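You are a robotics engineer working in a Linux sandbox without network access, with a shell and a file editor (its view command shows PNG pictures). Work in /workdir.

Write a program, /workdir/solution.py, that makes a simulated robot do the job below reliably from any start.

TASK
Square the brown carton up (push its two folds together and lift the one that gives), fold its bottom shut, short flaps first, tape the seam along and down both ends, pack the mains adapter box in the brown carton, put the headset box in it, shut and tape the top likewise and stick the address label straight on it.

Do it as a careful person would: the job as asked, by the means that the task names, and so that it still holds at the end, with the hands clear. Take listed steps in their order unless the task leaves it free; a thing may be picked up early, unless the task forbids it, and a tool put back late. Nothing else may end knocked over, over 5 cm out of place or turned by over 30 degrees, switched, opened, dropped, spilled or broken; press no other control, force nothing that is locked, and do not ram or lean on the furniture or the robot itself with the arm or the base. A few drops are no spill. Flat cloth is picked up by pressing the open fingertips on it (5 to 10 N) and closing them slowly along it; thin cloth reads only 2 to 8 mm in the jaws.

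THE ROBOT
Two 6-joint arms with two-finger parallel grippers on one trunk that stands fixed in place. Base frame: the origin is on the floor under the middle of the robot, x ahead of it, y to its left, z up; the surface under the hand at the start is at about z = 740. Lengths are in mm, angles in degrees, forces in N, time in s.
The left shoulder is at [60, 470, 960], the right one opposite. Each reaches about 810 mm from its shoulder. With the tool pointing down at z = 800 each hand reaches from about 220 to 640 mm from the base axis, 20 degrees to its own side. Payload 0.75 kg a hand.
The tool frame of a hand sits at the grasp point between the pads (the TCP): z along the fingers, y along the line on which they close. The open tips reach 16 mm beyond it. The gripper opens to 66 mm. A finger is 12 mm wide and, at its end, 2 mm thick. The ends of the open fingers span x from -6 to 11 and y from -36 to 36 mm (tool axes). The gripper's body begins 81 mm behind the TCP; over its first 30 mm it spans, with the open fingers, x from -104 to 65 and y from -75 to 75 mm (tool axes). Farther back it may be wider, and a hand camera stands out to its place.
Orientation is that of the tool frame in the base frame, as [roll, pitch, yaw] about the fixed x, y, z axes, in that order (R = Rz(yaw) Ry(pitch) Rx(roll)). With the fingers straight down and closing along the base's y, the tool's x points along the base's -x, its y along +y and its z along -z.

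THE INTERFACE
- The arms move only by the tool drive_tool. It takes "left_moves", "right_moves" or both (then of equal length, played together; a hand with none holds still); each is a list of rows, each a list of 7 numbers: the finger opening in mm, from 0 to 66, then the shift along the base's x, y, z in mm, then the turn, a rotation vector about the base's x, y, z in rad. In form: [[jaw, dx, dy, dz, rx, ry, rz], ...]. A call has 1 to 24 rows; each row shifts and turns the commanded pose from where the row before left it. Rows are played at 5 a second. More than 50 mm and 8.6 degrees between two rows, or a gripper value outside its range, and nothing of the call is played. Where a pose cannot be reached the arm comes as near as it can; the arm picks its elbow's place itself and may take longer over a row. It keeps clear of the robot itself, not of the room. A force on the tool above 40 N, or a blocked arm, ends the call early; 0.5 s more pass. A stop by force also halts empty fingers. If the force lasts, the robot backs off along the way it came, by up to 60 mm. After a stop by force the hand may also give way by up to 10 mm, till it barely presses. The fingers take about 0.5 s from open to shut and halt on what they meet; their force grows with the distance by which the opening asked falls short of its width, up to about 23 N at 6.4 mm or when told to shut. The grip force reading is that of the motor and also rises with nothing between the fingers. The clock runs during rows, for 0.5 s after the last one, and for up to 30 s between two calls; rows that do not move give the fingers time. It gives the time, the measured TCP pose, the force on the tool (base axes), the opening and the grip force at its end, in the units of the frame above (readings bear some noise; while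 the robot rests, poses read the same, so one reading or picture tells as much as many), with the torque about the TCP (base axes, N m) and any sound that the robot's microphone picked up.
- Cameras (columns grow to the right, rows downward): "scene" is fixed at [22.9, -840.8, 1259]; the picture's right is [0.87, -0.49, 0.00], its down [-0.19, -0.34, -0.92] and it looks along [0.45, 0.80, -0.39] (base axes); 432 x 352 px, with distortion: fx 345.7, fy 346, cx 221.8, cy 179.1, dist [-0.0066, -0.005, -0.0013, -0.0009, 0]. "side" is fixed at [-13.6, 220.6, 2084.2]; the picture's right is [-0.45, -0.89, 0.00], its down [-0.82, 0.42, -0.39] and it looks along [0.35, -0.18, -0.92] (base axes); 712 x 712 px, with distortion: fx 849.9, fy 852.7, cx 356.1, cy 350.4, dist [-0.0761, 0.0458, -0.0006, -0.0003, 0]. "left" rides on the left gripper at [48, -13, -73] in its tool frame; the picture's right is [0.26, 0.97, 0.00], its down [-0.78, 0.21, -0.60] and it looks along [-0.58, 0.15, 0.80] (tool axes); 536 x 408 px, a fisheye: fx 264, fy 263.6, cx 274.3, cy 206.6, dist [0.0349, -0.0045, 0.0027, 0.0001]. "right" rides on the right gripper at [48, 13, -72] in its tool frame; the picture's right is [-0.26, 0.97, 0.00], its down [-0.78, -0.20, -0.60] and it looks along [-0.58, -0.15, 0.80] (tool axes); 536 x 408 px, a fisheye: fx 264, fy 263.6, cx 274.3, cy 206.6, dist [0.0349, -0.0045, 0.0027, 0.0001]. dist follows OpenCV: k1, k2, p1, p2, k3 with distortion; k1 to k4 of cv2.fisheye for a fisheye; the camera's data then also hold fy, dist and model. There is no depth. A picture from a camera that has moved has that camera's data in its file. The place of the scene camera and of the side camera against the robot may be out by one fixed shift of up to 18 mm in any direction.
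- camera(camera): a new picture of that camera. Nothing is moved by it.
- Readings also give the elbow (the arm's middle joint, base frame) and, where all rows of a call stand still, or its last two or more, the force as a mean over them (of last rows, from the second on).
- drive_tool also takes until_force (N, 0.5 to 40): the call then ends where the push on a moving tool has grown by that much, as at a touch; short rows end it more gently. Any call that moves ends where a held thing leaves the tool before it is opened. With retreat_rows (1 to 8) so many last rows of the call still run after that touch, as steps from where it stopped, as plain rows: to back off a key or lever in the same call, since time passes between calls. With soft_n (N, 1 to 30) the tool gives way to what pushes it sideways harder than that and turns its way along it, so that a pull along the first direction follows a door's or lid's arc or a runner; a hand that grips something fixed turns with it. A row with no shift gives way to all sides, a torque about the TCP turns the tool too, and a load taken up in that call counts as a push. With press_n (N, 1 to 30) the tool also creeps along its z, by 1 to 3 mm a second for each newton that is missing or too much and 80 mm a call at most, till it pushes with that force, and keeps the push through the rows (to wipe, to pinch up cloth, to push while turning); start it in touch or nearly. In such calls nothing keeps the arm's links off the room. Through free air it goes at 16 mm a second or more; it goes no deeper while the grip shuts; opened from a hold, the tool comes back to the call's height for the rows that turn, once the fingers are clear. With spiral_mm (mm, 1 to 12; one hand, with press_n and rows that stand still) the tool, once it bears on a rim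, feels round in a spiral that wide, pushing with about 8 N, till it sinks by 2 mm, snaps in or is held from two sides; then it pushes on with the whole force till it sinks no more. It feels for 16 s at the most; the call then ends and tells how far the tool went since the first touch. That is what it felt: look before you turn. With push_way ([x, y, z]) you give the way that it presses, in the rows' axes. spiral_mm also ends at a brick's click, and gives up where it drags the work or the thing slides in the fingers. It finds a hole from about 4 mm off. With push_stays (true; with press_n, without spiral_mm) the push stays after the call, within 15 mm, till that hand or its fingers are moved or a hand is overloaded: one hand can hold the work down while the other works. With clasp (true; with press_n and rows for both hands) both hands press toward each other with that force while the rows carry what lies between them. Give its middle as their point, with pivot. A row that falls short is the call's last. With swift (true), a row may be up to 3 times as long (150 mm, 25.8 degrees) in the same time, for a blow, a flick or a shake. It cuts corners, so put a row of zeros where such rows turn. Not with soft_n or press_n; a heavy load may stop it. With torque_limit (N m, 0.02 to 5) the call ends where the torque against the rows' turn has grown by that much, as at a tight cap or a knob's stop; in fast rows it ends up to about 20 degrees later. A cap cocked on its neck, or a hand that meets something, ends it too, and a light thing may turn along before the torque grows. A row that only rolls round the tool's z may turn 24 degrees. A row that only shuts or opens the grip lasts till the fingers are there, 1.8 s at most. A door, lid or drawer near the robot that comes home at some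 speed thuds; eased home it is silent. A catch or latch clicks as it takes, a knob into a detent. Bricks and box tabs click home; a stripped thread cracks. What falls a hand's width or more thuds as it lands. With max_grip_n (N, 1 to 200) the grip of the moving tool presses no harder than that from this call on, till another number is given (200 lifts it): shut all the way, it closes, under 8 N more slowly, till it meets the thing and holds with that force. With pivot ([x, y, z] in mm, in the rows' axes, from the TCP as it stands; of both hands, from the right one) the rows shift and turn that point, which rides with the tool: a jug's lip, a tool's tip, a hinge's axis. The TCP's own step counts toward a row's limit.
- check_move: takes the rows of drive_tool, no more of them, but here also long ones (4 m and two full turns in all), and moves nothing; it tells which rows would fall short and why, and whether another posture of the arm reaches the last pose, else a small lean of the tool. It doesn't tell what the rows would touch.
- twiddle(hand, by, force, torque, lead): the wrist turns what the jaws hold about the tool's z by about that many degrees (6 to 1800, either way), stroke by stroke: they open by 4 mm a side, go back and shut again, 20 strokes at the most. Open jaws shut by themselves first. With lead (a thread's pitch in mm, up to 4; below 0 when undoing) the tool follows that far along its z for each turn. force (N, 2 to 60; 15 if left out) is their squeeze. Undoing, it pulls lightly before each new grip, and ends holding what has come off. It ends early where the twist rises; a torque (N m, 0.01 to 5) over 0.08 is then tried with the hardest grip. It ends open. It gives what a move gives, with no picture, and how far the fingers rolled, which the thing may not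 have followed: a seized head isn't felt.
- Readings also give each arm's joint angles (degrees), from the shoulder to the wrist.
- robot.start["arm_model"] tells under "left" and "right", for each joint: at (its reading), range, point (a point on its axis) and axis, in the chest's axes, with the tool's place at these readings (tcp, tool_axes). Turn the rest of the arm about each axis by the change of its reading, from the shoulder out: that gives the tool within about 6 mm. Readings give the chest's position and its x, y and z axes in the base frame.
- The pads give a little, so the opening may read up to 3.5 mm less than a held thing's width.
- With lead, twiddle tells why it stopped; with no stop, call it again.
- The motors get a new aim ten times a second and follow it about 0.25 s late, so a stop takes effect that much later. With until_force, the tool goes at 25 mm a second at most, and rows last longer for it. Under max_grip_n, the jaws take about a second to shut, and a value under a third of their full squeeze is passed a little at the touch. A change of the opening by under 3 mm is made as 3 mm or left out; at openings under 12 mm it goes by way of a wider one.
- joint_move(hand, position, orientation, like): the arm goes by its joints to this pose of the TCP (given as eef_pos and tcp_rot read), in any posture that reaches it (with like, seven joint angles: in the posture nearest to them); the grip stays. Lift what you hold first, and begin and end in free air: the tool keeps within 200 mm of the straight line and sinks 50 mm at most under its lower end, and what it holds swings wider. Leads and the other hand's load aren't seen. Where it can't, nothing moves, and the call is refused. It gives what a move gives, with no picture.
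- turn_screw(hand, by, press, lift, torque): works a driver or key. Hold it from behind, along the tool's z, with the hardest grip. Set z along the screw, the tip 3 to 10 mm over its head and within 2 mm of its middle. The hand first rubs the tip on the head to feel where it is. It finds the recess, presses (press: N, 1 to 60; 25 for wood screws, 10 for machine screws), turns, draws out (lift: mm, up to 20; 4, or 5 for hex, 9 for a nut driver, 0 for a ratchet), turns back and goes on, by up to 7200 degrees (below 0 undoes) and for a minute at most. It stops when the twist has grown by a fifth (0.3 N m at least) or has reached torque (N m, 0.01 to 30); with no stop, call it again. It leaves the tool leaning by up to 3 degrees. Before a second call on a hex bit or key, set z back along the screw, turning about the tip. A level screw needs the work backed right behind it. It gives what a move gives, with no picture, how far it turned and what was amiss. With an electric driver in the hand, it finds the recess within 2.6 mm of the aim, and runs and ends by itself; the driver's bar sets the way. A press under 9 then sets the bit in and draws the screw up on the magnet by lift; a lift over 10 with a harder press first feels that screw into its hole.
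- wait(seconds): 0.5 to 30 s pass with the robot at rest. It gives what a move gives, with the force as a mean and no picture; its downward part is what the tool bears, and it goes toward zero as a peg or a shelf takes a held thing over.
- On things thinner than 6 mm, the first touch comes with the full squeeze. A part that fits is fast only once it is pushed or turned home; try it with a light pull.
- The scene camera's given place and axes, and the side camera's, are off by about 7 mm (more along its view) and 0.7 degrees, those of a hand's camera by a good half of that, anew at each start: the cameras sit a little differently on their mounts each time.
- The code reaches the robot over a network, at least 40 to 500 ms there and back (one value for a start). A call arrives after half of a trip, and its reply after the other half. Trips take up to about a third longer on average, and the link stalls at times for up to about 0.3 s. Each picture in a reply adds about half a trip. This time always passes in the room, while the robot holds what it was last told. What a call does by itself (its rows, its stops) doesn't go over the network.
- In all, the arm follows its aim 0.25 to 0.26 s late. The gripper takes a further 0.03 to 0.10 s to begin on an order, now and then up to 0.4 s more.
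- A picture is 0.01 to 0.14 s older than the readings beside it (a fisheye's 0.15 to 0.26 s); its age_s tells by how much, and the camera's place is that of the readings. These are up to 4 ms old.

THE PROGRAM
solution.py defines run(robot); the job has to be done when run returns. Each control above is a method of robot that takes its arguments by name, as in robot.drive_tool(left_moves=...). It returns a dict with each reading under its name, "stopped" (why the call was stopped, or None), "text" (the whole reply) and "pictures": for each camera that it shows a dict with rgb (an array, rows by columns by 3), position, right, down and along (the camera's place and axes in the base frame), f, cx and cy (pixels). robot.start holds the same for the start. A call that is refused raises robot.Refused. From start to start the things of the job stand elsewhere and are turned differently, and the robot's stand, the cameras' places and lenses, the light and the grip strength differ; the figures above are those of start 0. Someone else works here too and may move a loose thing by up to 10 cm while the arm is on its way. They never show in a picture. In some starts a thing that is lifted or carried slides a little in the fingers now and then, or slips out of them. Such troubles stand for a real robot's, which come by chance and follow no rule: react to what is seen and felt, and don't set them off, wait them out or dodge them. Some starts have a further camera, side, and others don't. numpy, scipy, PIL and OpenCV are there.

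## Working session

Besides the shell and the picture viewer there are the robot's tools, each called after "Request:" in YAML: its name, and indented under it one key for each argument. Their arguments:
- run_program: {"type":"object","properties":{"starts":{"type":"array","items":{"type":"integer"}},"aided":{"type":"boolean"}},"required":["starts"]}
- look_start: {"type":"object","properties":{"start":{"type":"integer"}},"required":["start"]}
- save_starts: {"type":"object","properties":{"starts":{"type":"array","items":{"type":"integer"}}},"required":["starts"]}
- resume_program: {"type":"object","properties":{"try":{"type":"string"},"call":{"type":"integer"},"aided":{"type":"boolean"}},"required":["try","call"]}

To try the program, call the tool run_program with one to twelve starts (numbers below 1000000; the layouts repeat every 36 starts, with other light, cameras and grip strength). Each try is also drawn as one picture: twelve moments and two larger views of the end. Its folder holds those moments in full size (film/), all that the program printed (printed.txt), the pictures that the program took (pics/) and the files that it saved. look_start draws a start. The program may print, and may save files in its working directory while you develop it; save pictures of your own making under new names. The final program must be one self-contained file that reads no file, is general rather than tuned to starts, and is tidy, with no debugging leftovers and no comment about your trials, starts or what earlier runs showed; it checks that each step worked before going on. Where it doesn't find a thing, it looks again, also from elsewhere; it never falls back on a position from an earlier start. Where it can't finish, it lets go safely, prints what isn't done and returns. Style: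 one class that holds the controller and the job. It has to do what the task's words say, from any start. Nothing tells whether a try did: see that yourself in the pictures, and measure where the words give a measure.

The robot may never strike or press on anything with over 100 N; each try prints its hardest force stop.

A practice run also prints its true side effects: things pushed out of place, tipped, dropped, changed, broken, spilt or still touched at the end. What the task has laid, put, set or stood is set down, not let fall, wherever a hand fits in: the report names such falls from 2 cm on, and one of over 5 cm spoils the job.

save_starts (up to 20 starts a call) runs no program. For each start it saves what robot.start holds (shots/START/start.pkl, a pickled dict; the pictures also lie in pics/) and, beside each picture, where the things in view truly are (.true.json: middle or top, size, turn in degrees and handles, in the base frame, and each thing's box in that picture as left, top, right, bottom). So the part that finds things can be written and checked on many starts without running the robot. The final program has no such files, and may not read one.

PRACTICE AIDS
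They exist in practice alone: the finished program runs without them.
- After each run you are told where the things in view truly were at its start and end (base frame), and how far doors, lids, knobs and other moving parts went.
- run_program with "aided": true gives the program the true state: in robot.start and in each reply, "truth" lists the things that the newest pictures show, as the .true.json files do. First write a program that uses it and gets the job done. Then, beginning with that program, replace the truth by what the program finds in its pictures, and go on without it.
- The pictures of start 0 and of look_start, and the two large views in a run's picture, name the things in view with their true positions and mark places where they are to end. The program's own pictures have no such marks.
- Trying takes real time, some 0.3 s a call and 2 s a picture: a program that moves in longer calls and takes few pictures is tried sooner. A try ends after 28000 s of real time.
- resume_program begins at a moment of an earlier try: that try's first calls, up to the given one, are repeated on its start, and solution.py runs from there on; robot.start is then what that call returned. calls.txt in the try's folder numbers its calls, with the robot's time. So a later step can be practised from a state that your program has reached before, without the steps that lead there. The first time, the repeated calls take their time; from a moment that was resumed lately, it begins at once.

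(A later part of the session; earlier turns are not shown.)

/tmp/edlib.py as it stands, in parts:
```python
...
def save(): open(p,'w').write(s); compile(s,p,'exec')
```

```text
truly, at the end (base frame, mm): brown carton middle [435.0, -68.0, 792.0], turned -90.0 degrees; mains adapter box middle [259.0, 226.0, 790.0], turned -76.0 degrees; brown carton inside top [359.0, -68.0, 748.0], turned -90.0 degrees; headset box middle [343.0, 306.0, 756.0], turned -47.0 degrees; address label middle [538.0, 139.0, 815.0], turned -72.0 degrees; brown carton right top flap middle [359.0, -177.0, 877.0], turned to 0.0 degrees (shut 90.0, open 0.0); brown carton back top flap middle [275.0, -63.0, 881.0], turned to -10.1 degrees (shut 90.0, open 0.0); brown carton right wall middle [359.0, -177.0, 792.0], turned to 92.0 degrees (shut 90.0, open 0.0); brown carton front top flap middle [442.0, -68.0, 881.0], turned to -10.2 degrees (shut 90.0, open 0.0); brown carton left top flap middle [358.0, 46.0, 877.0], turned to 0.0 degrees (shut 90.0, open 0.0); brown carton right bottom flap middle [360.0, -139.0, 746.0], turned to 89.8 degrees (shut 90.0, open 0.0); brown carton back wall middle [282.0, -63.0, 792.0], turned to 88.0 degrees (shut 90.0, open 0.0); brown carton left wall middle [358.0, 46.0, 792.0], turned to 92.0 degrees (shut 90.0, open 0.0); brown carton back bottom flap middle [320.0, -63.0, 742.0], turned to 90.1 degrees (shut 90.0, open 0.0); blue tape gun middle [463.0, -502.0, 769.0], turned 14.0 degrees; brown carton front bottom flap middle [397.0, -68.0, 742.0], turned to 90.1 degrees (shut 90.0, open 0.0)
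truly, parts that move: brown carton back wall turns from 90 (shut) to 0 (open) degrees: 178 at the start, 55.9 to 178 on the way, 88 at the end; brown carton left wall turns from 90 (shut) to 0 (open) degrees: 2 at the start, 2 to 124.1 on the way, 92 at the end; brown carton back top flap turns from 90 (shut) to 0 (open) degrees: 0 at the start, -10.1 to 2.5 on the way, -10.1 at the end; brown carton back bottom flap turns from 90 (shut) to 0 (open) degrees: 0 at the start, -0.4 to 90.3 on the way, 90.1 at the end; brown carton front top flap turns from 90 (shut) to 0 (open) degrees: 0 at the start, -10.2 to 3.8 on the way, -10.2 at the end; brown carton front bottom flap turns from 90 (shut) to 0 (open) degrees: 0 at the start, -16.6 to 90.3 on the way, 90.1 at the end; brown carton left top flap turns from 90 (shut) to 0 (open) degrees: 0 at the start, 0 to 0 on the way, 0 at the end; brown carton left bottom flap turns from 90 (shut) to 0 (open) degrees: 0 at the start, -0.6 to 103.6 on the way, 89.8 at the end
Could not shut and tape the bottom: a move was cut short (stopped in row 1 (right hand): the held thing left the tool; the commanded pose is now the measured one).
Could not pack the mains adapter box: a move was cut short (stopped in row 13 (left hand): the held thing left the tool; the commanded pose is now the measured one).
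Could not pack the mains adapter box: the mains adapter box is not to be seen.
Could not pack the mains adapter box: the mains adapter box is not to be seen.
Could not pack the mains adapter box: the mains adapter box is not to be seen.
Could not pack the mains adapter box: the mains adapter box is not to be seen.
Not done: pack the mains adapter box; pack the headset box; fold the short top flaps; shut and tape the top; stick the label on.

start 346: the program ran to its end; ended at 309 s after 165 calls; force stops 0; side effects: none; picture: runs/107_start346/film.png
truly, at the start (base frame, mm): brown carton middle [394.0, -227.0, 742.0], turned -75.0 degrees; mains adapter box middle [349.0, 101.0, 758.0], turned 153.0 degrees; brown carton inside top [351.0, -238.0, 818.0], turned -75.0 degrees; headset box middle [454.0, -26.0, 756.0], turned -113.0 degrees; address label middle [570.0, 36.0, 815.0], turned -80.0 degrees; brown carton back top flap middle [518.0, -349.0, 751.0], turned to 0.0 degrees (shut 90.0, open 0.0); brown carton back wall middle [432.0, -372.0, 751.0], turned to 178.0 degrees (shut 90.0, open 0.0); brown carton right wall middle [442.0, -406.0, 744.0], turned to 2.0 degrees (shut 90.0, open 0.0); brown carton front top flap middle [479.0, -204.0, 742.0], turned to 0.0 degrees (shut 90.0, open 0.0); brown carton back bottom flap middle [347.0, -395.0, 751.0], turned to 0.0 degrees (shut 90.0, open 0.0); brown carton right bottom flap middle [359.0, -427.0, 744.0], turned to -0.0 degrees (shut 90.0, open 0.0); brown carton left top flap middle [467.0, -171.0, 748.0], turned to 0.0 degrees (shut 90.0, open 0.0); brown carton left wall middle [384.0, -193.0, 748.0], turned to 2.0 degrees (shut 90.0, open 0.0); brown carton front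 bottom flap middle [308.0, -250.0, 742.0], turned to 0.0 degrees (shut 90.0, open 0.0); blue tape gun middle [492.0, -560.0, 769.0], turned 24.0 degrees; brown carton left bottom flap middle [302.0, -215.0, 748.0], turned to 0.0 degrees (shut 90.0, open 0.0)
truly, at the end (base frame, mm): brown carton middle [394.0, -229.0, 742.0], turned -76.0 degrees; mains adapter box middle [457.0, 199.0, 758.0], turned 90.0 degrees; brown carton inside top [351.0, -240.0, 818.0], turned -76.0 degrees; headset box middle [580.0, -93.0, 756.0], turned -124.0 degrees; address label middle [570.0, 36.0, 815.0], turned -80.0 degrees; brown carton front bottom flap middle [308.0, -251.0, 742.0], turned to 0.0 degrees (shut 90.0, open 0.0); brown carton left bottom flap middle [303.0, -216.0, 748.0], turned to 0.0 degrees (shut 90.0, open 0.0); brown carton back bottom flap middle [345.0, -396.0, 751.0], turned to 0.0 degrees (shut 90.0, open 0.0); brown carton left wall middle [386.0, -195.0, 748.0], turned to 2.0 degrees (shut 90.0, open 0.0); brown carton back wall middle [431.0, -374.0, 751.0], turned to 178.0 degrees (shut 90.0, open 0.0); brown carton right bottom flap middle [358.0, -429.0, 744.0], turned to -0.0 degrees (shut 90.0, open 0.0); brown carton right wall middle [440.0, -409.0, 744.0], turned to 2.0 degrees (shut 90.0, open 0.0); brown carton left top flap middle [468.0, -174.0, 748.0], turned to 0.0 degrees (shut 90.0, open 0.0); brown carton front top flap middle [480.0, -207.0, 742.0], turned to 0.0 degrees (shut 90.0, open 0.0); brown carton back top flap middle [517.0, -352.0, 751.0], turned to 0.0 degrees (shut 90.0, open 0.0); blue tape gun middle [492.0, -560.0, 769.0], turned 24.0 degrees
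truly, parts that move: brown carton back top flap turns from 90 (shut) to 0 (open) degrees: 0 at the start, 0 to 0 on the way, 0 at the end; brown carton back wall turns from 90 (shut) to 0 (open) degrees: 178 at the start, 178 to 178 on the way, 178 at the end; brown carton right wall turns from 90 (shut) to 0 (open) degrees: 2 at the start, 2 to 2 on the way, 2 at the end; brown carton front top flap turns from 90 (shut) to 0 (open) degrees: 0 at the start, 0 to 0 on the way, 0 at the end; brown carton back bottom flap turns from 90 (shut) to 0 (open) degrees: 0 at the start, 0 to 0 on the way, 0 at the end; brown carton right bottom flap turns from 90 (shut) to 0 (open) degrees: -0 at the start, -0 to -0 on the way, -0 at the end; brown carton left top flap turns from 90 (shut) to 0 (open) degrees: 0 at the start, 0 to 0 on the way, 0 at the end; brown carton left wall turns from 90 (shut) to 0 (open) degrees: 2 at the start, 2 to 2 on the way, 2 at the end
Could not make room: the headset box is not between the fingers.
Could not make room: the headset box is not between the fingers.
Could not make room: the headset box is not between the fingers.
Could not make room: the headset box is not between the fingers.
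Could not make room: the headset box is not between the fingers.
Not done: make room; open the carton; stand it up; square it; fold the short bottom flaps; shut and tape the bottom; turn the carton over; spread its top flaps; pack the mains adapter box; pack the headset box; fold the short top flaps; shut and tape the top; stick the label on.

start 347: the program ran to its end; ended at 916 s after 433 calls; force stops 0; side effects: none; picture: runs/107_start347/film.png
truly, at the start (base frame, mm): brown carton middle [365.0, -171.0, 742.0], turned -50.0 degrees; mains adapter box middle [310.0, 62.0, 758.0], turned 65.0 degrees; brown carton inside top [331.0, -199.0, 818.0], turned -50.0 degrees; headset box middle [433.0, 92.0, 756.0], turned 99.0 degrees; address label middle [547.0, 19.0, 815.0], turned -88.0 degrees; brown carton back bottom flap middle [394.0, -342.0, 751.0], turned to 0.0 degrees (shut 90.0, open 0.0); brown carton right bottom flap middle [420.0, -367.0, 744.0], turned to -0.0 degrees (shut 90.0, open 0.0); brown carton back wall middle [462.0, -285.0, 751.0], turned to 178.0 degrees (shut 90.0, open 0.0); brown carton right wall middle [485.0, -312.0, 744.0], turned to 2.0 degrees (shut 90.0, open 0.0); blue tape gun middle [480.0, -532.0, 769.0], turned 1.0 degrees; brown carton back top flap middle [530.0, -228.0, 751.0], turned to 0.0 degrees (shut 90.0, open 0.0); brown carton left top flap middle [407.0, -89.0, 748.0], turned to 0.0 degrees (shut 90.0, open 0.0); brown carton front bottom flap middle [297.0, -228.0, 742.0], turned to 0.0 degrees (shut 90.0, open 0.0); brown carton left wall middle [343.0, -144.0, 748.0], turned to 2.0 degrees (shut 90.0, open 0.0); brown carton left bottom flap middle [278.0, -198.0,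 748.0], turned to 0.0 degrees (shut 90.0, open 0.0); brown carton front top flap middle [433.0, -113.0, 742.0], turned to 0.0 degrees (shut 90.0, open 0.0)
truly, at the end (base frame, mm): brown carton middle [430.0, -128.0, 792.0], turned -43.0 degrees; mains adapter box middle [412.0, -214.0, 765.0], turned 135.0 degrees; brown carton inside top [378.0, -184.0, 748.0], turned -43.0 degrees; headset box middle [328.0, -144.0, 763.0], turned 141.0 degrees; address label middle [354.0, -201.0, 845.0], turned -132.0 degrees; brown carton back top flap middle [348.0, -210.0, 843.0], turned to 90.2 degrees (shut 90.0, open 0.0); brown carton right top flap middle [431.0, -232.0, 839.0], turned to 89.9 degrees (shut 90.0, open 0.0); brown carton left top flap middle [321.0, -134.0, 839.0], turned to 89.9 degrees (shut 90.0, open 0.0); brown carton back wall middle [323.0, -238.0, 792.0], turned to 88.4 degrees (shut 90.0, open 0.0); brown carton front top flap middle [404.0, -156.0, 843.0], turned to 90.2 degrees (shut 90.0, open 0.0); brown carton right wall middle [458.0, -259.0, 792.0], turned to 91.6 degrees (shut 90.0, open 0.0); brown carton left wall middle [294.0, -107.0, 792.0], turned to 91.6 degrees (shut 90.0, open 0.0); brown carton back bottom flap middle [348.0, -210.0, 742.0], turned to 90.0 degrees (shut 90.0, open 0.0); brown carton left bottom flap middle [321.0, -134.0, 745.0], turned to 89.7 degrees (shut 90.0, open 0.0); brown carton front bottom flap middle [404.0, -156.0, 742.0], turned to 90.0 degrees (shut 90.0, open 0.0); blue tape gun middle [476.0, -535.0, 769.0], turned 1.0 degrees
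truly, parts that move: brown carton back bottom flap turns from 90 (shut) to 0 (open) degrees: 0 at the start, -0.7 to 90.3 on the way, 90 at the end; brown carton right bottom flap turns from 90 (shut) to 0 (open) degrees: -0 at the start, -0.3 to 106.3 on the way, 89.7 at the end; brown carton back wall turns from 90 (shut) to 0 (open) degrees: 178 at the start, 45 to 178 on the way, 88.4 at the end; brown carton right wall turns from 90 (shut) to 0 (open) degrees: 2 at the start, 2 to 135 on the way, 91.6 at the end; brown carton back top flap turns from 90 (shut) to 0 (open) degrees: 0 at the start, -22.7 to 90.3 on the way, 90.2 at the end; brown carton left top flap turns from 90 (shut) to 0 (open) degrees: 0 at the start, -0.1 to 103.3 on the way, 89.9 at the end; brown carton front bottom flap turns from 90 (shut) to 0 (open) degrees: 0 at the start, -9.9 to 90.3 on the way, 90 at the end; brown carton left wall turns from 90 (shut) to 0 (open) degrees: 2 at the start, 2 to 135 on the way, 91.6 at the end
The job is done.

start 349: the program ran to its end; ended at 930 s after 429 calls; force stops 0; side effects: none; picture: runs/107_start349/film.png
truly, at the start (base frame, mm): brown carton middle [374.0, -126.0, 742.0], turned -56.0 degrees; mains adapter box middle [226.0, 116.0, 758.0], turned -83.0 degrees; brown carton inside top [337.0, -151.0, 818.0], turned -56.0 degrees; headset box middle [355.0, 128.0, 756.0], turned 9.0 degrees; address label middle [544.0, 63.0, 815.0], turned -80.0 degrees; brown carton left bottom flap middle [284.0, -145.0, 748.0], turned to 0.0 degrees (shut 90.0, open 0.0); brown carton front bottom flap middle [301.0, -176.0, 742.0], turned to 0.0 degrees (shut 90.0, open 0.0); brown carton left wall middle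 [354.0, -97.0, 748.0], turned to 2.0 degrees (shut 90.0, open 0.0); brown carton back bottom flap middle [385.0, -299.0, 751.0], turned to 0.0 degrees (shut 90.0, open 0.0); brown carton left top flap middle [424.0, -49.0, 748.0], turned to 0.0 degrees (shut 90.0, open 0.0); brown carton back wall middle [459.0, -249.0, 751.0], turned to 178.0 degrees (shut 90.0, open 0.0); brown carton front top flap middle [447.0, -75.0, 742.0], turned to 0.0 degrees (shut 90.0, open 0.0); label feeder middle [570.0, 67.0, 777.0], turned -80.0 degrees; brown carton right bottom flap middle [408.0, -326.0, 744.0], turned to -0.0 degrees (shut 90.0, open 0.0); brown carton right wall middle [479.0, -278.0, 744.0], turned to 2.0 degrees (shut 90.0, open 0.0); brown carton back top flap middle [532.0, -199.0, 751.0], turned to 0.0 degrees (shut 90.0, open 0.0)
truly, at the end (base frame, mm): brown carton middle [425.0, -97.0, 792.0], turned -44.0 degrees; mains adapter box middle [404.0, -181.0, 765.0], turned -46.0 degrees; brown carton inside top [372.0, -152.0, 748.0], turned -44.0 degrees; headset box middle [324.0, -108.0, 763.0], turned -41.0 degrees; address label middle [331.0, -156.0, 845.0], turned -135.0 degrees; brown carton back top flap middle [342.0, -178.0, 843.0], turned to 90.2 degrees (shut 90.0, open 0.0); brown carton right top flap middle [425.0, -201.0, 839.0], turned to 89.9 degrees (shut 90.0, open 0.0); brown carton back wall middle [316.0, -205.0, 792.0], turned to 88.6 degrees (shut 90.0, open 0.0); brown carton front top flap middle [399.0, -124.0, 843.0], turned to 90.2 degrees (shut 90.0, open 0.0); brown carton left top flap middle [316.0, -101.0, 839.0], turned to 89.9 degrees (shut 90.0, open 0.0); brown carton right wall middle [451.0, -228.0, 792.0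], turned to 91.4 degrees (shut 90.0, open 0.0); brown carton back bottom flap middle [342.0, -178.0, 742.0], turned to 90.0 degrees (shut 90.0, open 0.0); brown carton left wall middle [289.0, -74.0, 792.0], turned to 91.4 degrees (shut 90.0, open 0.0); brown carton left bottom flap middle [316.0, -101.0, 745.0], turned to 89.7 degrees (shut 90.0, open 0.0); brown carton front bottom flap middle [399.0, -124.0, 742.0], turned to 90.0 degrees (shut 90.0, open 0.0); blue tape gun middle [466.0, -542.0, 769.0], turned 19.0 degrees
truly, parts that move: brown carton left bottom flap turns from 90 (shut) to 0 (open) degrees: 0 at the start, 0 to 103.5 on the way, 89.7 at the end; brown carton front bottom flap turns from 90 (shut) to 0 (open) degrees: 0 at the start, -12.8 to 90.3 on the way, 90 at the end; brown carton left wall turns from 90 (shut) to 0 (open) degrees: 2 at the start, 2 to 135 on the way, 91.4 at the end; brown carton back bottom flap turns from 90 (shut) to 0 (open) degrees: 0 at the start, -0.2 to 90.3 on the way, 90 at the end; brown carton left top flap turns from 90 (shut) to 0 (open) degrees: 0 at the start, -0.1 to 104 on the way, 89.9 at the end; brown carton back wall turns from 90 (shut) to 0 (open) degrees: 178 at the start, 45 to 178 on the way, 88.6 at the end; brown carton front top flap turns from 90 (shut) to 0 (open) degrees: 0 at the start, -10.9 to 90.3 on the way, 90.2 at the end; brown carton right bottom flap turns from 90 (shut) to 0 (open) degrees: -0 at the start, -0 to 105.4 on the way, 89.7 at the end
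The job is done.

start 357: the program ran to its end; ended at 847 s after 428 calls; force stops 0; side effects: none; picture: runs/107_start357/film.png
truly, at the start (base frame, mm): brown carton middle [402.0, -127.0, 742.0], turned -80.0 degrees; mains adapter box middle [415.0, 92.0, 758.0], turned 134.0 degrees; brown carton inside top [358.0, -135.0, 818.0], turned -80.0 degrees; headset box middle [352.0, 218.0, 756.0], turned -8.0 degrees; address label middle [594.0, 47.0, 815.0], turned -83.0 degrees; brown carton left bottom flap middle [312.0, -107.0, 748.0], turned to 0.0 degrees (shut 90.0, open 0.0); brown carton front bottom flap middle [314.0, -142.0, 742.0], turned to 0.0 degrees (shut 90.0, open 0.0); brown carton left wall middle [396.0, -92.0, 748.0], turned to 2.0 degrees (shut 90.0, open 0.0); brown carton back bottom flap middle [340.0, -290.0, 751.0], turned to 0.0 degrees (shut 90.0, open 0.0); brown carton back wall middle [428.0, -274.0, 751.0], turned to 178.0 degrees (shut 90.0, open 0.0); brown carton left top flap middle [479.0, -77.0, 748.0], turned to 0.0 degrees (shut 90.0, open 0.0); brown carton front top flap middle [489.0, -111.0, 742.0], turned to 0.0 degrees (shut 90.0, open 0.0); brown carton back top flap middle [515.0, -259.0, 751.0], turned to 0.0 degrees (shut 90.0, open 0.0); label feeder middle [619.0, 50.0, 777.0], turned -83.0 degrees
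truly, at the end (base frame, mm): brown carton middle [431.0, -142.0, 792.0], turned -42.0 degrees; mains adapter box middle [412.0, -230.0, 765.0], turned 137.0 degrees; brown carton inside top [380.0, -199.0, 748.0], turned -42.0 degrees; headset box middle [328.0, -154.0, 763.0], turned -41.0 degrees; address label middle [360.0, -224.0, 845.0], turned -133.0 degrees; brown carton back top flap middle [350.0, -224.0, 843.0], turned to 90.2 degrees (shut 90.0, open 0.0); brown carton right top flap middle [433.0, -245.0, 839.0], turned to 89.9 degrees (shut 90.0, open 0.0); brown carton left top flap middle [322.0, -149.0, 839.0], turned to 89.9 degrees (shut 90.0, open 0.0); brown carton front top flap middle [406.0, -170.0, 843.0], turned to 90.2 degrees (shut 90.0, open 0.0); brown carton back wall middle [324.0, -252.0, 792.0], turned to 88.0 degrees (shut 90.0, open 0.0); brown carton right wall middle [461.0, -272.0, 792.0], turned to 92.0 degrees (shut 90.0, open 0.0); brown carton left wall middle [295.0, -122.0, 792.0], turned to 92.0 degrees (shut 90.0, open 0.0); brown carton back bottom flap middle [350.0, -224.0, 742.0], turned to 90.0 degrees (shut 90.0, open 0.0); brown carton left bottom flap middle [322.0, -149.0, 745.0], turned to 89.7 degrees (shut 90.0, open 0.0); brown carton front bottom flap middle [406.0, -170.0, 742.0], turned to 90.0 degrees (shut 90.0, open 0.0); blue tape gun middle [435.0, -518.0, 769.0], turned -16.0 degrees
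truly, parts that move: brown carton left bottom flap turns from 90 (shut) to 0 (open) degrees: 0 at the start, -0.2 to 104.2 on the way, 89.7 at the end; brown carton front bottom flap turns from 90 (shut) to 0 (open) degrees: 0 at the start, -11.9 to 90.3 on the way, 90 at the end; brown carton left wall turns from 90 (shut) to 0 (open) degrees: 2 at the start, 2 to 130.5 on the way, 92 at the end; brown carton back bottom flap turns from 90 (shut) to 0 (open) degrees: 0 at the start, 0 to 90.3 on the way, 90 at the end; brown carton back wall turns from 90 (shut) to 0 (open) degrees: 178 at the start, 49.5 to 178 on the way, 88 at the end; brown carton left top flap turns from 90 (shut) to 0 (open) degrees: 0 at the start, 0 to 104 on the way, 89.9 at the end; brown carton front top flap turns from 90 (shut) to 0 (open) degrees: 0 at the start, -10.7 to 90.3 on the way, 90.2 at the end; brown carton back top flap turns from 90 (shut) to 0 (open) degrees: 0 at the start, -22.4 to 90.3 on the way, 90.2 at the end
The job is done.

start 358: the program ran to its end; ended at 850 s after 420 calls; force stops 0; side effects: none; picture: runs/107_start358/film.png
truly, at the start (base frame, mm): brown carton middle [447.0, -136.0, 742.0], turned -59.0 degrees; mains adapter box middle [443.0, 196.0, 758.0], turned 169.0 degrees; brown carton inside top [409.0, -159.0, 818.0], turned -59.0 degrees; headset box middle [371.0, 87.0, 756.0], turned -49.0 degrees; address label middle [640.0, 84.0, 815.0], turned -106.0 degrees; brown carton left bottom flap middle [357.0, -150.0, 748.0], turned to 0.0 degrees (shut 90.0, open 0.0); brown carton front bottom flap middle [371.0, -182.0, 742.0], turned to 0.0 degrees (shut 90.0, open 0.0); brown carton left wall middle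 [429.0, -106.0, 748.0], turned to 2.0 degrees (shut 90.0, open 0.0); brown carton back bottom flap middle [449.0, -311.0, 751.0], turned to 0.0 degrees (shut 90.0, open 0.0); brown carton left top flap middle [502.0, -62.0, 748.0], turned to 0.0 degrees (shut 90.0, open 0.0); brown carton right bottom flap middle [471.0, -339.0, 744.0], turned to -0.0 degrees (shut 90.0, open 0.0); brown carton back wall middle [525.0, -265.0, 751.0], turned to 178.0 degrees (shut 90.0, open 0.0); brown carton front top flap middle [524.0, -90.0, 742.0], turned to 0.0 degrees (shut 90.0, open 0.0); brown carton right wall middle [543.0, -295.0, 744.0], turned to 2.0 degrees (shut 90.0, open 0.0); label feeder middle [665.0, 76.0, 777.0], turned -106.0 degrees; brown carton back top flap middle [601.0, -219.0, 751.0], turned to 0.0 degrees (shut 90.0, open 0.0)
truly, at the end (base frame, mm): brown carton middle [453.0, -40.0, 792.0], turned -42.0 degrees; mains adapter box middle [437.0, -127.0, 765.0], turned 138.0 degrees; brown carton inside top [402.0, -97.0, 748.0], turned -42.0 degrees; headset box middle [352.0, -53.0, 763.0], turned -39.0 degrees; address label middle [384.0, -119.0, 845.0], turned -133.0 degrees; brown carton back top flap middle [373.0, -123.0, 843.0], turned to 90.2 degrees (shut 90.0, open 0.0); brown carton back wall middle [348.0, -152.0, 792.0], turned to 89.0 degrees (shut 90.0, open 0.0); brown carton right top flap middle [455.0, -145.0, 839.0], turned to 89.9 degrees (shut 90.0, open 0.0); brown carton left top flap middle [345.0, -47.0, 839.0], turned to 89.9 degrees (shut 90.0, open 0.0); brown carton front top flap middle [428.0, -68.0, 843.0], turned to 90.2 degrees (shut 90.0, open 0.0); brown carton right wall middle [483.0, -171.0, 792.0],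 turned to 91.0 degrees (shut 90.0, open 0.0); brown carton back bottom flap middle [373.0, -123.0, 742.0], turned to 90.0 degrees (shut 90.0, open 0.0); brown carton left wall middle [318.0, -20.0, 792.0], turned to 91.0 degrees (shut 90.0, open 0.0); brown carton left bottom flap middle [345.0, -47.0, 745.0], turned to 89.7 degrees (shut 90.0, open 0.0); brown carton front bottom flap middle [428.0, -68.0, 742.0], turned to 90.0 degrees (shut 90.0, open 0.0)
truly, parts that move: brown carton left bottom flap turns from 90 (shut) to 0 (open) degrees: 0 at the start, -0.3 to 102.3 on the way, 89.7 at the end; brown carton front bottom flap turns from 90 (shut) to 0 (open) degrees: 0 at the start, -12 to 90.3 on the way, 90 at the end; brown carton left wall turns from 90 (shut) to 0 (open) degrees: 2 at the start, 2 to 130.6 on the way, 91 at the end; brown carton back bottom flap turns from 90 (shut) to 0 (open) degrees: 0 at the start, 0 to 90.3 on the way, 90 at the end; brown carton left top flap turns from 90 (shut) to 0 (open) degrees: 0 at the start, -0.6 to 102.7 on the way, 89.9 at the end; brown carton right bottom flap turns from 90 (shut) to 0 (open) degrees: -0 at the start, -0 to 106.4 on the way, 89.7 at the end; brown carton back wall turns from 90 (shut) to 0 (open) degrees: 178 at the start, 49.4 to 178 on the way, 89 at the end; brown carton front top flap turns from 90 (shut) to 0 (open) degrees: 0 at the start, -10.6 to 90.3 on the way, 90.2 at the end
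The job is done.

start 359: the program ran to its end; ended at 991 s after 463 calls; force stops 0; side effects: none; picture: runs/107_start359/film.png
truly, at the start (base frame, mm): brown carton middle [280.0, -78.0, 742.0], turned -63.0 degrees; mains adapter box middle [240.0, 166.0, 758.0], turned 102.0 degrees; brown carton inside top [240.0, -98.0, 818.0], turned -63.0 degrees; headset box middle [332.0, 241.0, 756.0], turned -96.0 degrees; address label middle [426.0, 221.0, 815.0], turned -81.0 degrees; label feeder middle [452.0, 226.0, 777.0], turned -81.0 degrees; brown carton left wall middle [264.0, -47.0, 748.0], turned to 2.0 degrees (shut 90.0, open 0.0); brown carton left bottom flap middle [188.0, -86.0, 748.0], turned to 0.0 degrees (shut 90.0, open 0.0); brown carton left top flap middle [339.0, -8.0, 748.0], turned to 0.0 degrees (shut 90.0, open 0.0); brown carton front bottom flap middle [201.0, -119.0, 742.0], turned to 0.0 degrees (shut 90.0, open 0.0); brown carton front top flap middle [359.0, -37.0, 742.0], turned to 0.0 degrees (shut 90.0, open 0.0); brown carton back wall middle [349.0, -211.0, 751.0], turned to 178.0 degrees (shut 90.0, open 0.0); brown carton back bottom flap middle [270.0, -252.0, 751.0], turned to 0.0 degrees (shut 90.0, open 0.0); brown carton back top flap middle [428.0, -170.0, 751.0], turned to 0.0 degrees (shut 90.0, open 0.0); brown carton right wall middle [365.0, -243.0, 744.0], turned to 2.0 degrees (shut 90.0, open 0.0); brown carton right bottom flap middle [289.0, -281.0, 744.0], turned to -0.0 degrees (shut 90.0, open 0.0)
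truly, at the end (base frame, mm): brown carton middle [419.0, -59.0, 792.0], turned -46.0 degrees; mains adapter box middle [398.0, -144.0, 765.0], turned -46.0 degrees; brown carton inside top [364.0, -113.0, 748.0], turned -46.0 degrees; headset box middle [315.0, -68.0, 763.0], turned 139.0 degrees; address label middle [343.0, -133.0, 845.0], turned -136.0 degrees; brown carton back top flap middle [334.0, -137.0, 843.0], turned to 90.2 degrees (shut 90.0, open 0.0); brown carton right top flap middle [415.0, -163.0, 839.0], turned to 89.9 degrees (shut 90.0, open 0.0); brown carton back wall middle [306.0, -164.0, 792.0], turned to 88.4 degrees (shut 90.0, open 0.0); brown carton front top flap middle [392.0, -86.0, 843.0], turned to 90.2 degrees (shut 90.0, open 0.0); brown carton right wall middle [441.0, -191.0, 792.0], turned to 91.6 degrees (shut 90.0, open 0.0); blue tape gun middle [354.0, -413.0, 769.0], turned 24.0 degrees; brown carton left top flap middle [310.0, -59.0, 839.0], turned to 89.9 degrees (shut 90.0, open 0.0); label feeder middle [452.0, 226.0, 777.0], turned -81.0 degrees; brown carton back bottom flap middle [334.0, -137.0, 742.0], turned to 90.0 degrees (shut 90.0, open 0.0); brown carton right bottom flap middle [415.0, -163.0, 745.0], turned to 89.7 degrees (shut 90.0, open 0.0); brown carton left wall middle [284.0, -31.0, 792.0], turned to 91.6 degrees (shut 90.0, open 0.0)
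truly, parts that move: brown carton left wall turns from 90 (shut) to 0 (open) degrees: 2 at the start, 2 to 135 on the way, 91.6 at the end; brown carton left bottom flap turns from 90 (shut) to 0 (open) degrees: 0 at the start, -1.2 to 99.1 on the way, 89.7 at the end; brown carton left top flap turns from 90 (shut) to 0 (open) degrees: 0 at the start, -0.8 to 105 on the way, 89.9 at the end; brown carton front bottom flap turns from 90 (shut) to 0 (open) degrees: 0 at the start, -19 to 90.3 on the way, 90 at the end; brown carton front top flap turns from 90 (shut) to 0 (open) degrees: 0 at the start, -10.2 to 90.3 on the way, 90.2 at the end; brown carton back wall turns from 90 (shut) to 0 (open) degrees: 178 at the start, 45 to 178 on the way, 88.4 at the end; brown carton back bottom flap turns from 90 (shut) to 0 (open) degrees: 0 at the start, 0 to 90.3 on the way, 90 at the end; brown carton back top flap turns from 90 (shut) to 0 (open) degrees: 0 at the start, -26.3 to 90.3 on the way, 90.2 at the end
The job is done.
```

```bash
cd /workdir; ls runs/107_start346/pics | grep left.png | tr '\n' ' '; echo; ls runs/107_start344/pics | grep left.png | tail -32 | tr '\n' ' '; cat > /tmp/sheet.py <<'E'
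from PIL import Image, ImageDraw
import glob,os
a=sorted(glob.glob('runs/107_start346/pics/*_left.png'))[7:22]
b=sorted(glob.glob('runs/107_start344/pics/*_left.png'))
b=b[-30:-25]
W,H=402,306
im=Image.new('RGB',(W*5,H*4))
for i,f in enumerate(a+b):
    p=Image.open(f).convert('RGB').resize((W,H))
    ImageDraw.Draw(p).text((5,5),f[14:17]+' '+os.path.basename(f),fill=(255,0,0))
    im.paste(p,((i%5)*W,(i//5)*H))
im.save('view/fail107.png')
E
python3 /tmp/sheet.py; grep -n "rolled\|ROLLS\|self.size(" solution.py
```

```text
000_left.png 004_left.png 009_left.png 014_left.png 018_left.png 023_left.png 028_left.png 034_left.png 039_left.png 052_left.png 057_left.png 072_left.png 079_left.png 084_left.png 088_left.png 102_left.png 108_left.png 112_left.png 115_left.png 121_left.png 135_left.png 141_left.png 144_left.png 148_left.png 152_left.png 166_left.png 172_left.png 175_left.png 179_left.png 193_left.png 
333_left.png 336_left.png 339_left.png 342_left.png 345_left.png 348_left.png 352_left.png 363_left.png 368_left.png 371_left.png 374_left.png 377_left.png 381_left.png 384_left.png 387_left.png 398_left.png 403_left.png 407_left.png 410_left.png 413_left.png 416_left.png 419_left.png 422_left.png 433_left.png 439_left.png 442_left.png 445_left.png 448_left.png 451_left.png 454_left.png 457_left.png 469_left.png 120:# For each way that the gun may lie, rolled about its length: how its nose rises, its height and what shows of it.
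126:ROLLS = {ADAPTER: (0, 90), HEADSET: (0, 90), LABEL: (0,), GUN: tuple(GUN_STANCES)}
148:        self.rolled = dict.fromkeys(ROLLS, 0)
164:        rolled = fore @ rot(Z, side * q[3])
165:        axes = rolled @ rot(Y, q[4]) @ rot(Z, side * q[5])
166:        joints = np.array([side * Z, base[:, 1], base[:, 1], side * fore[:, 2], rolled[:, 1], side * axes[:, 2]])
386:        solids = {name: (place, SOLIDS.get(name) or [(0, 0, *self.size(name)[:2] / 2, 0, self.size(name)[2])])
684:        """A box's length, width and height, as it lies flat or rolled onto its side."""
685:        return np.abs(rot(X, self.rolled[name] if roll is None else roll) @ BOXES[name][1])
697:        return [(BOXES[name][0], placed(grid((-0.5, 0.5), (-0.5, 0.5), (0, 1)) * self.size(name, roll), place, floor))]
700:        """The place of a box, the label or the gun in these views, or None. Notes how it is rolled."""
702:        rolls = (0,) if name == GUN and not self.gun_astray else ROLLS[name]
703:        for roll in sorted(rolls, key=lambda roll: roll != self.rolled[name]):
705:            least = (30, 0.5) if name == GUN and roll else (15, 0.6 if roll in (0, self.rolled[name]) else 0.8)
712:        place, self.rolled[name] = found
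716:        """The best fit of a thing that is rolled so: where it was last, or else on any patch of its colour."""
1153:        place, roll = self.things[GUN], self.rolled[GUN]
1155:        rolled = placed(-65 * X, place, TABLE + 53)
1159:            return self.pose(handle + share * (rolled - handle) - back * axes[:, 2], axes, jaw, part=NOUGHT)
1193:            if self.rolled[GUN] == 0:
1195:            if self.rolled[GUN] == 180:
1201:            self.rolled[GUN] = 0
1367:        point = vec(*middle, z + self.size(name)[2] - 18) - behind * ahead + aside
1392:        view, shape = self.snap("left")[0], self.thing_shape(name, self.things[name], self.rolled[name], TABLE)
1405:        self.expect(abs(self.gap("left") - self.size(name)[1]) < 8, f"the {name} is not between the fingers")
1559:            foot = placed(grid(*[np.linspace(-0.5, 0.5, 4)] * 2, (0.5,)) * self.size(name), place, TABLE)
```

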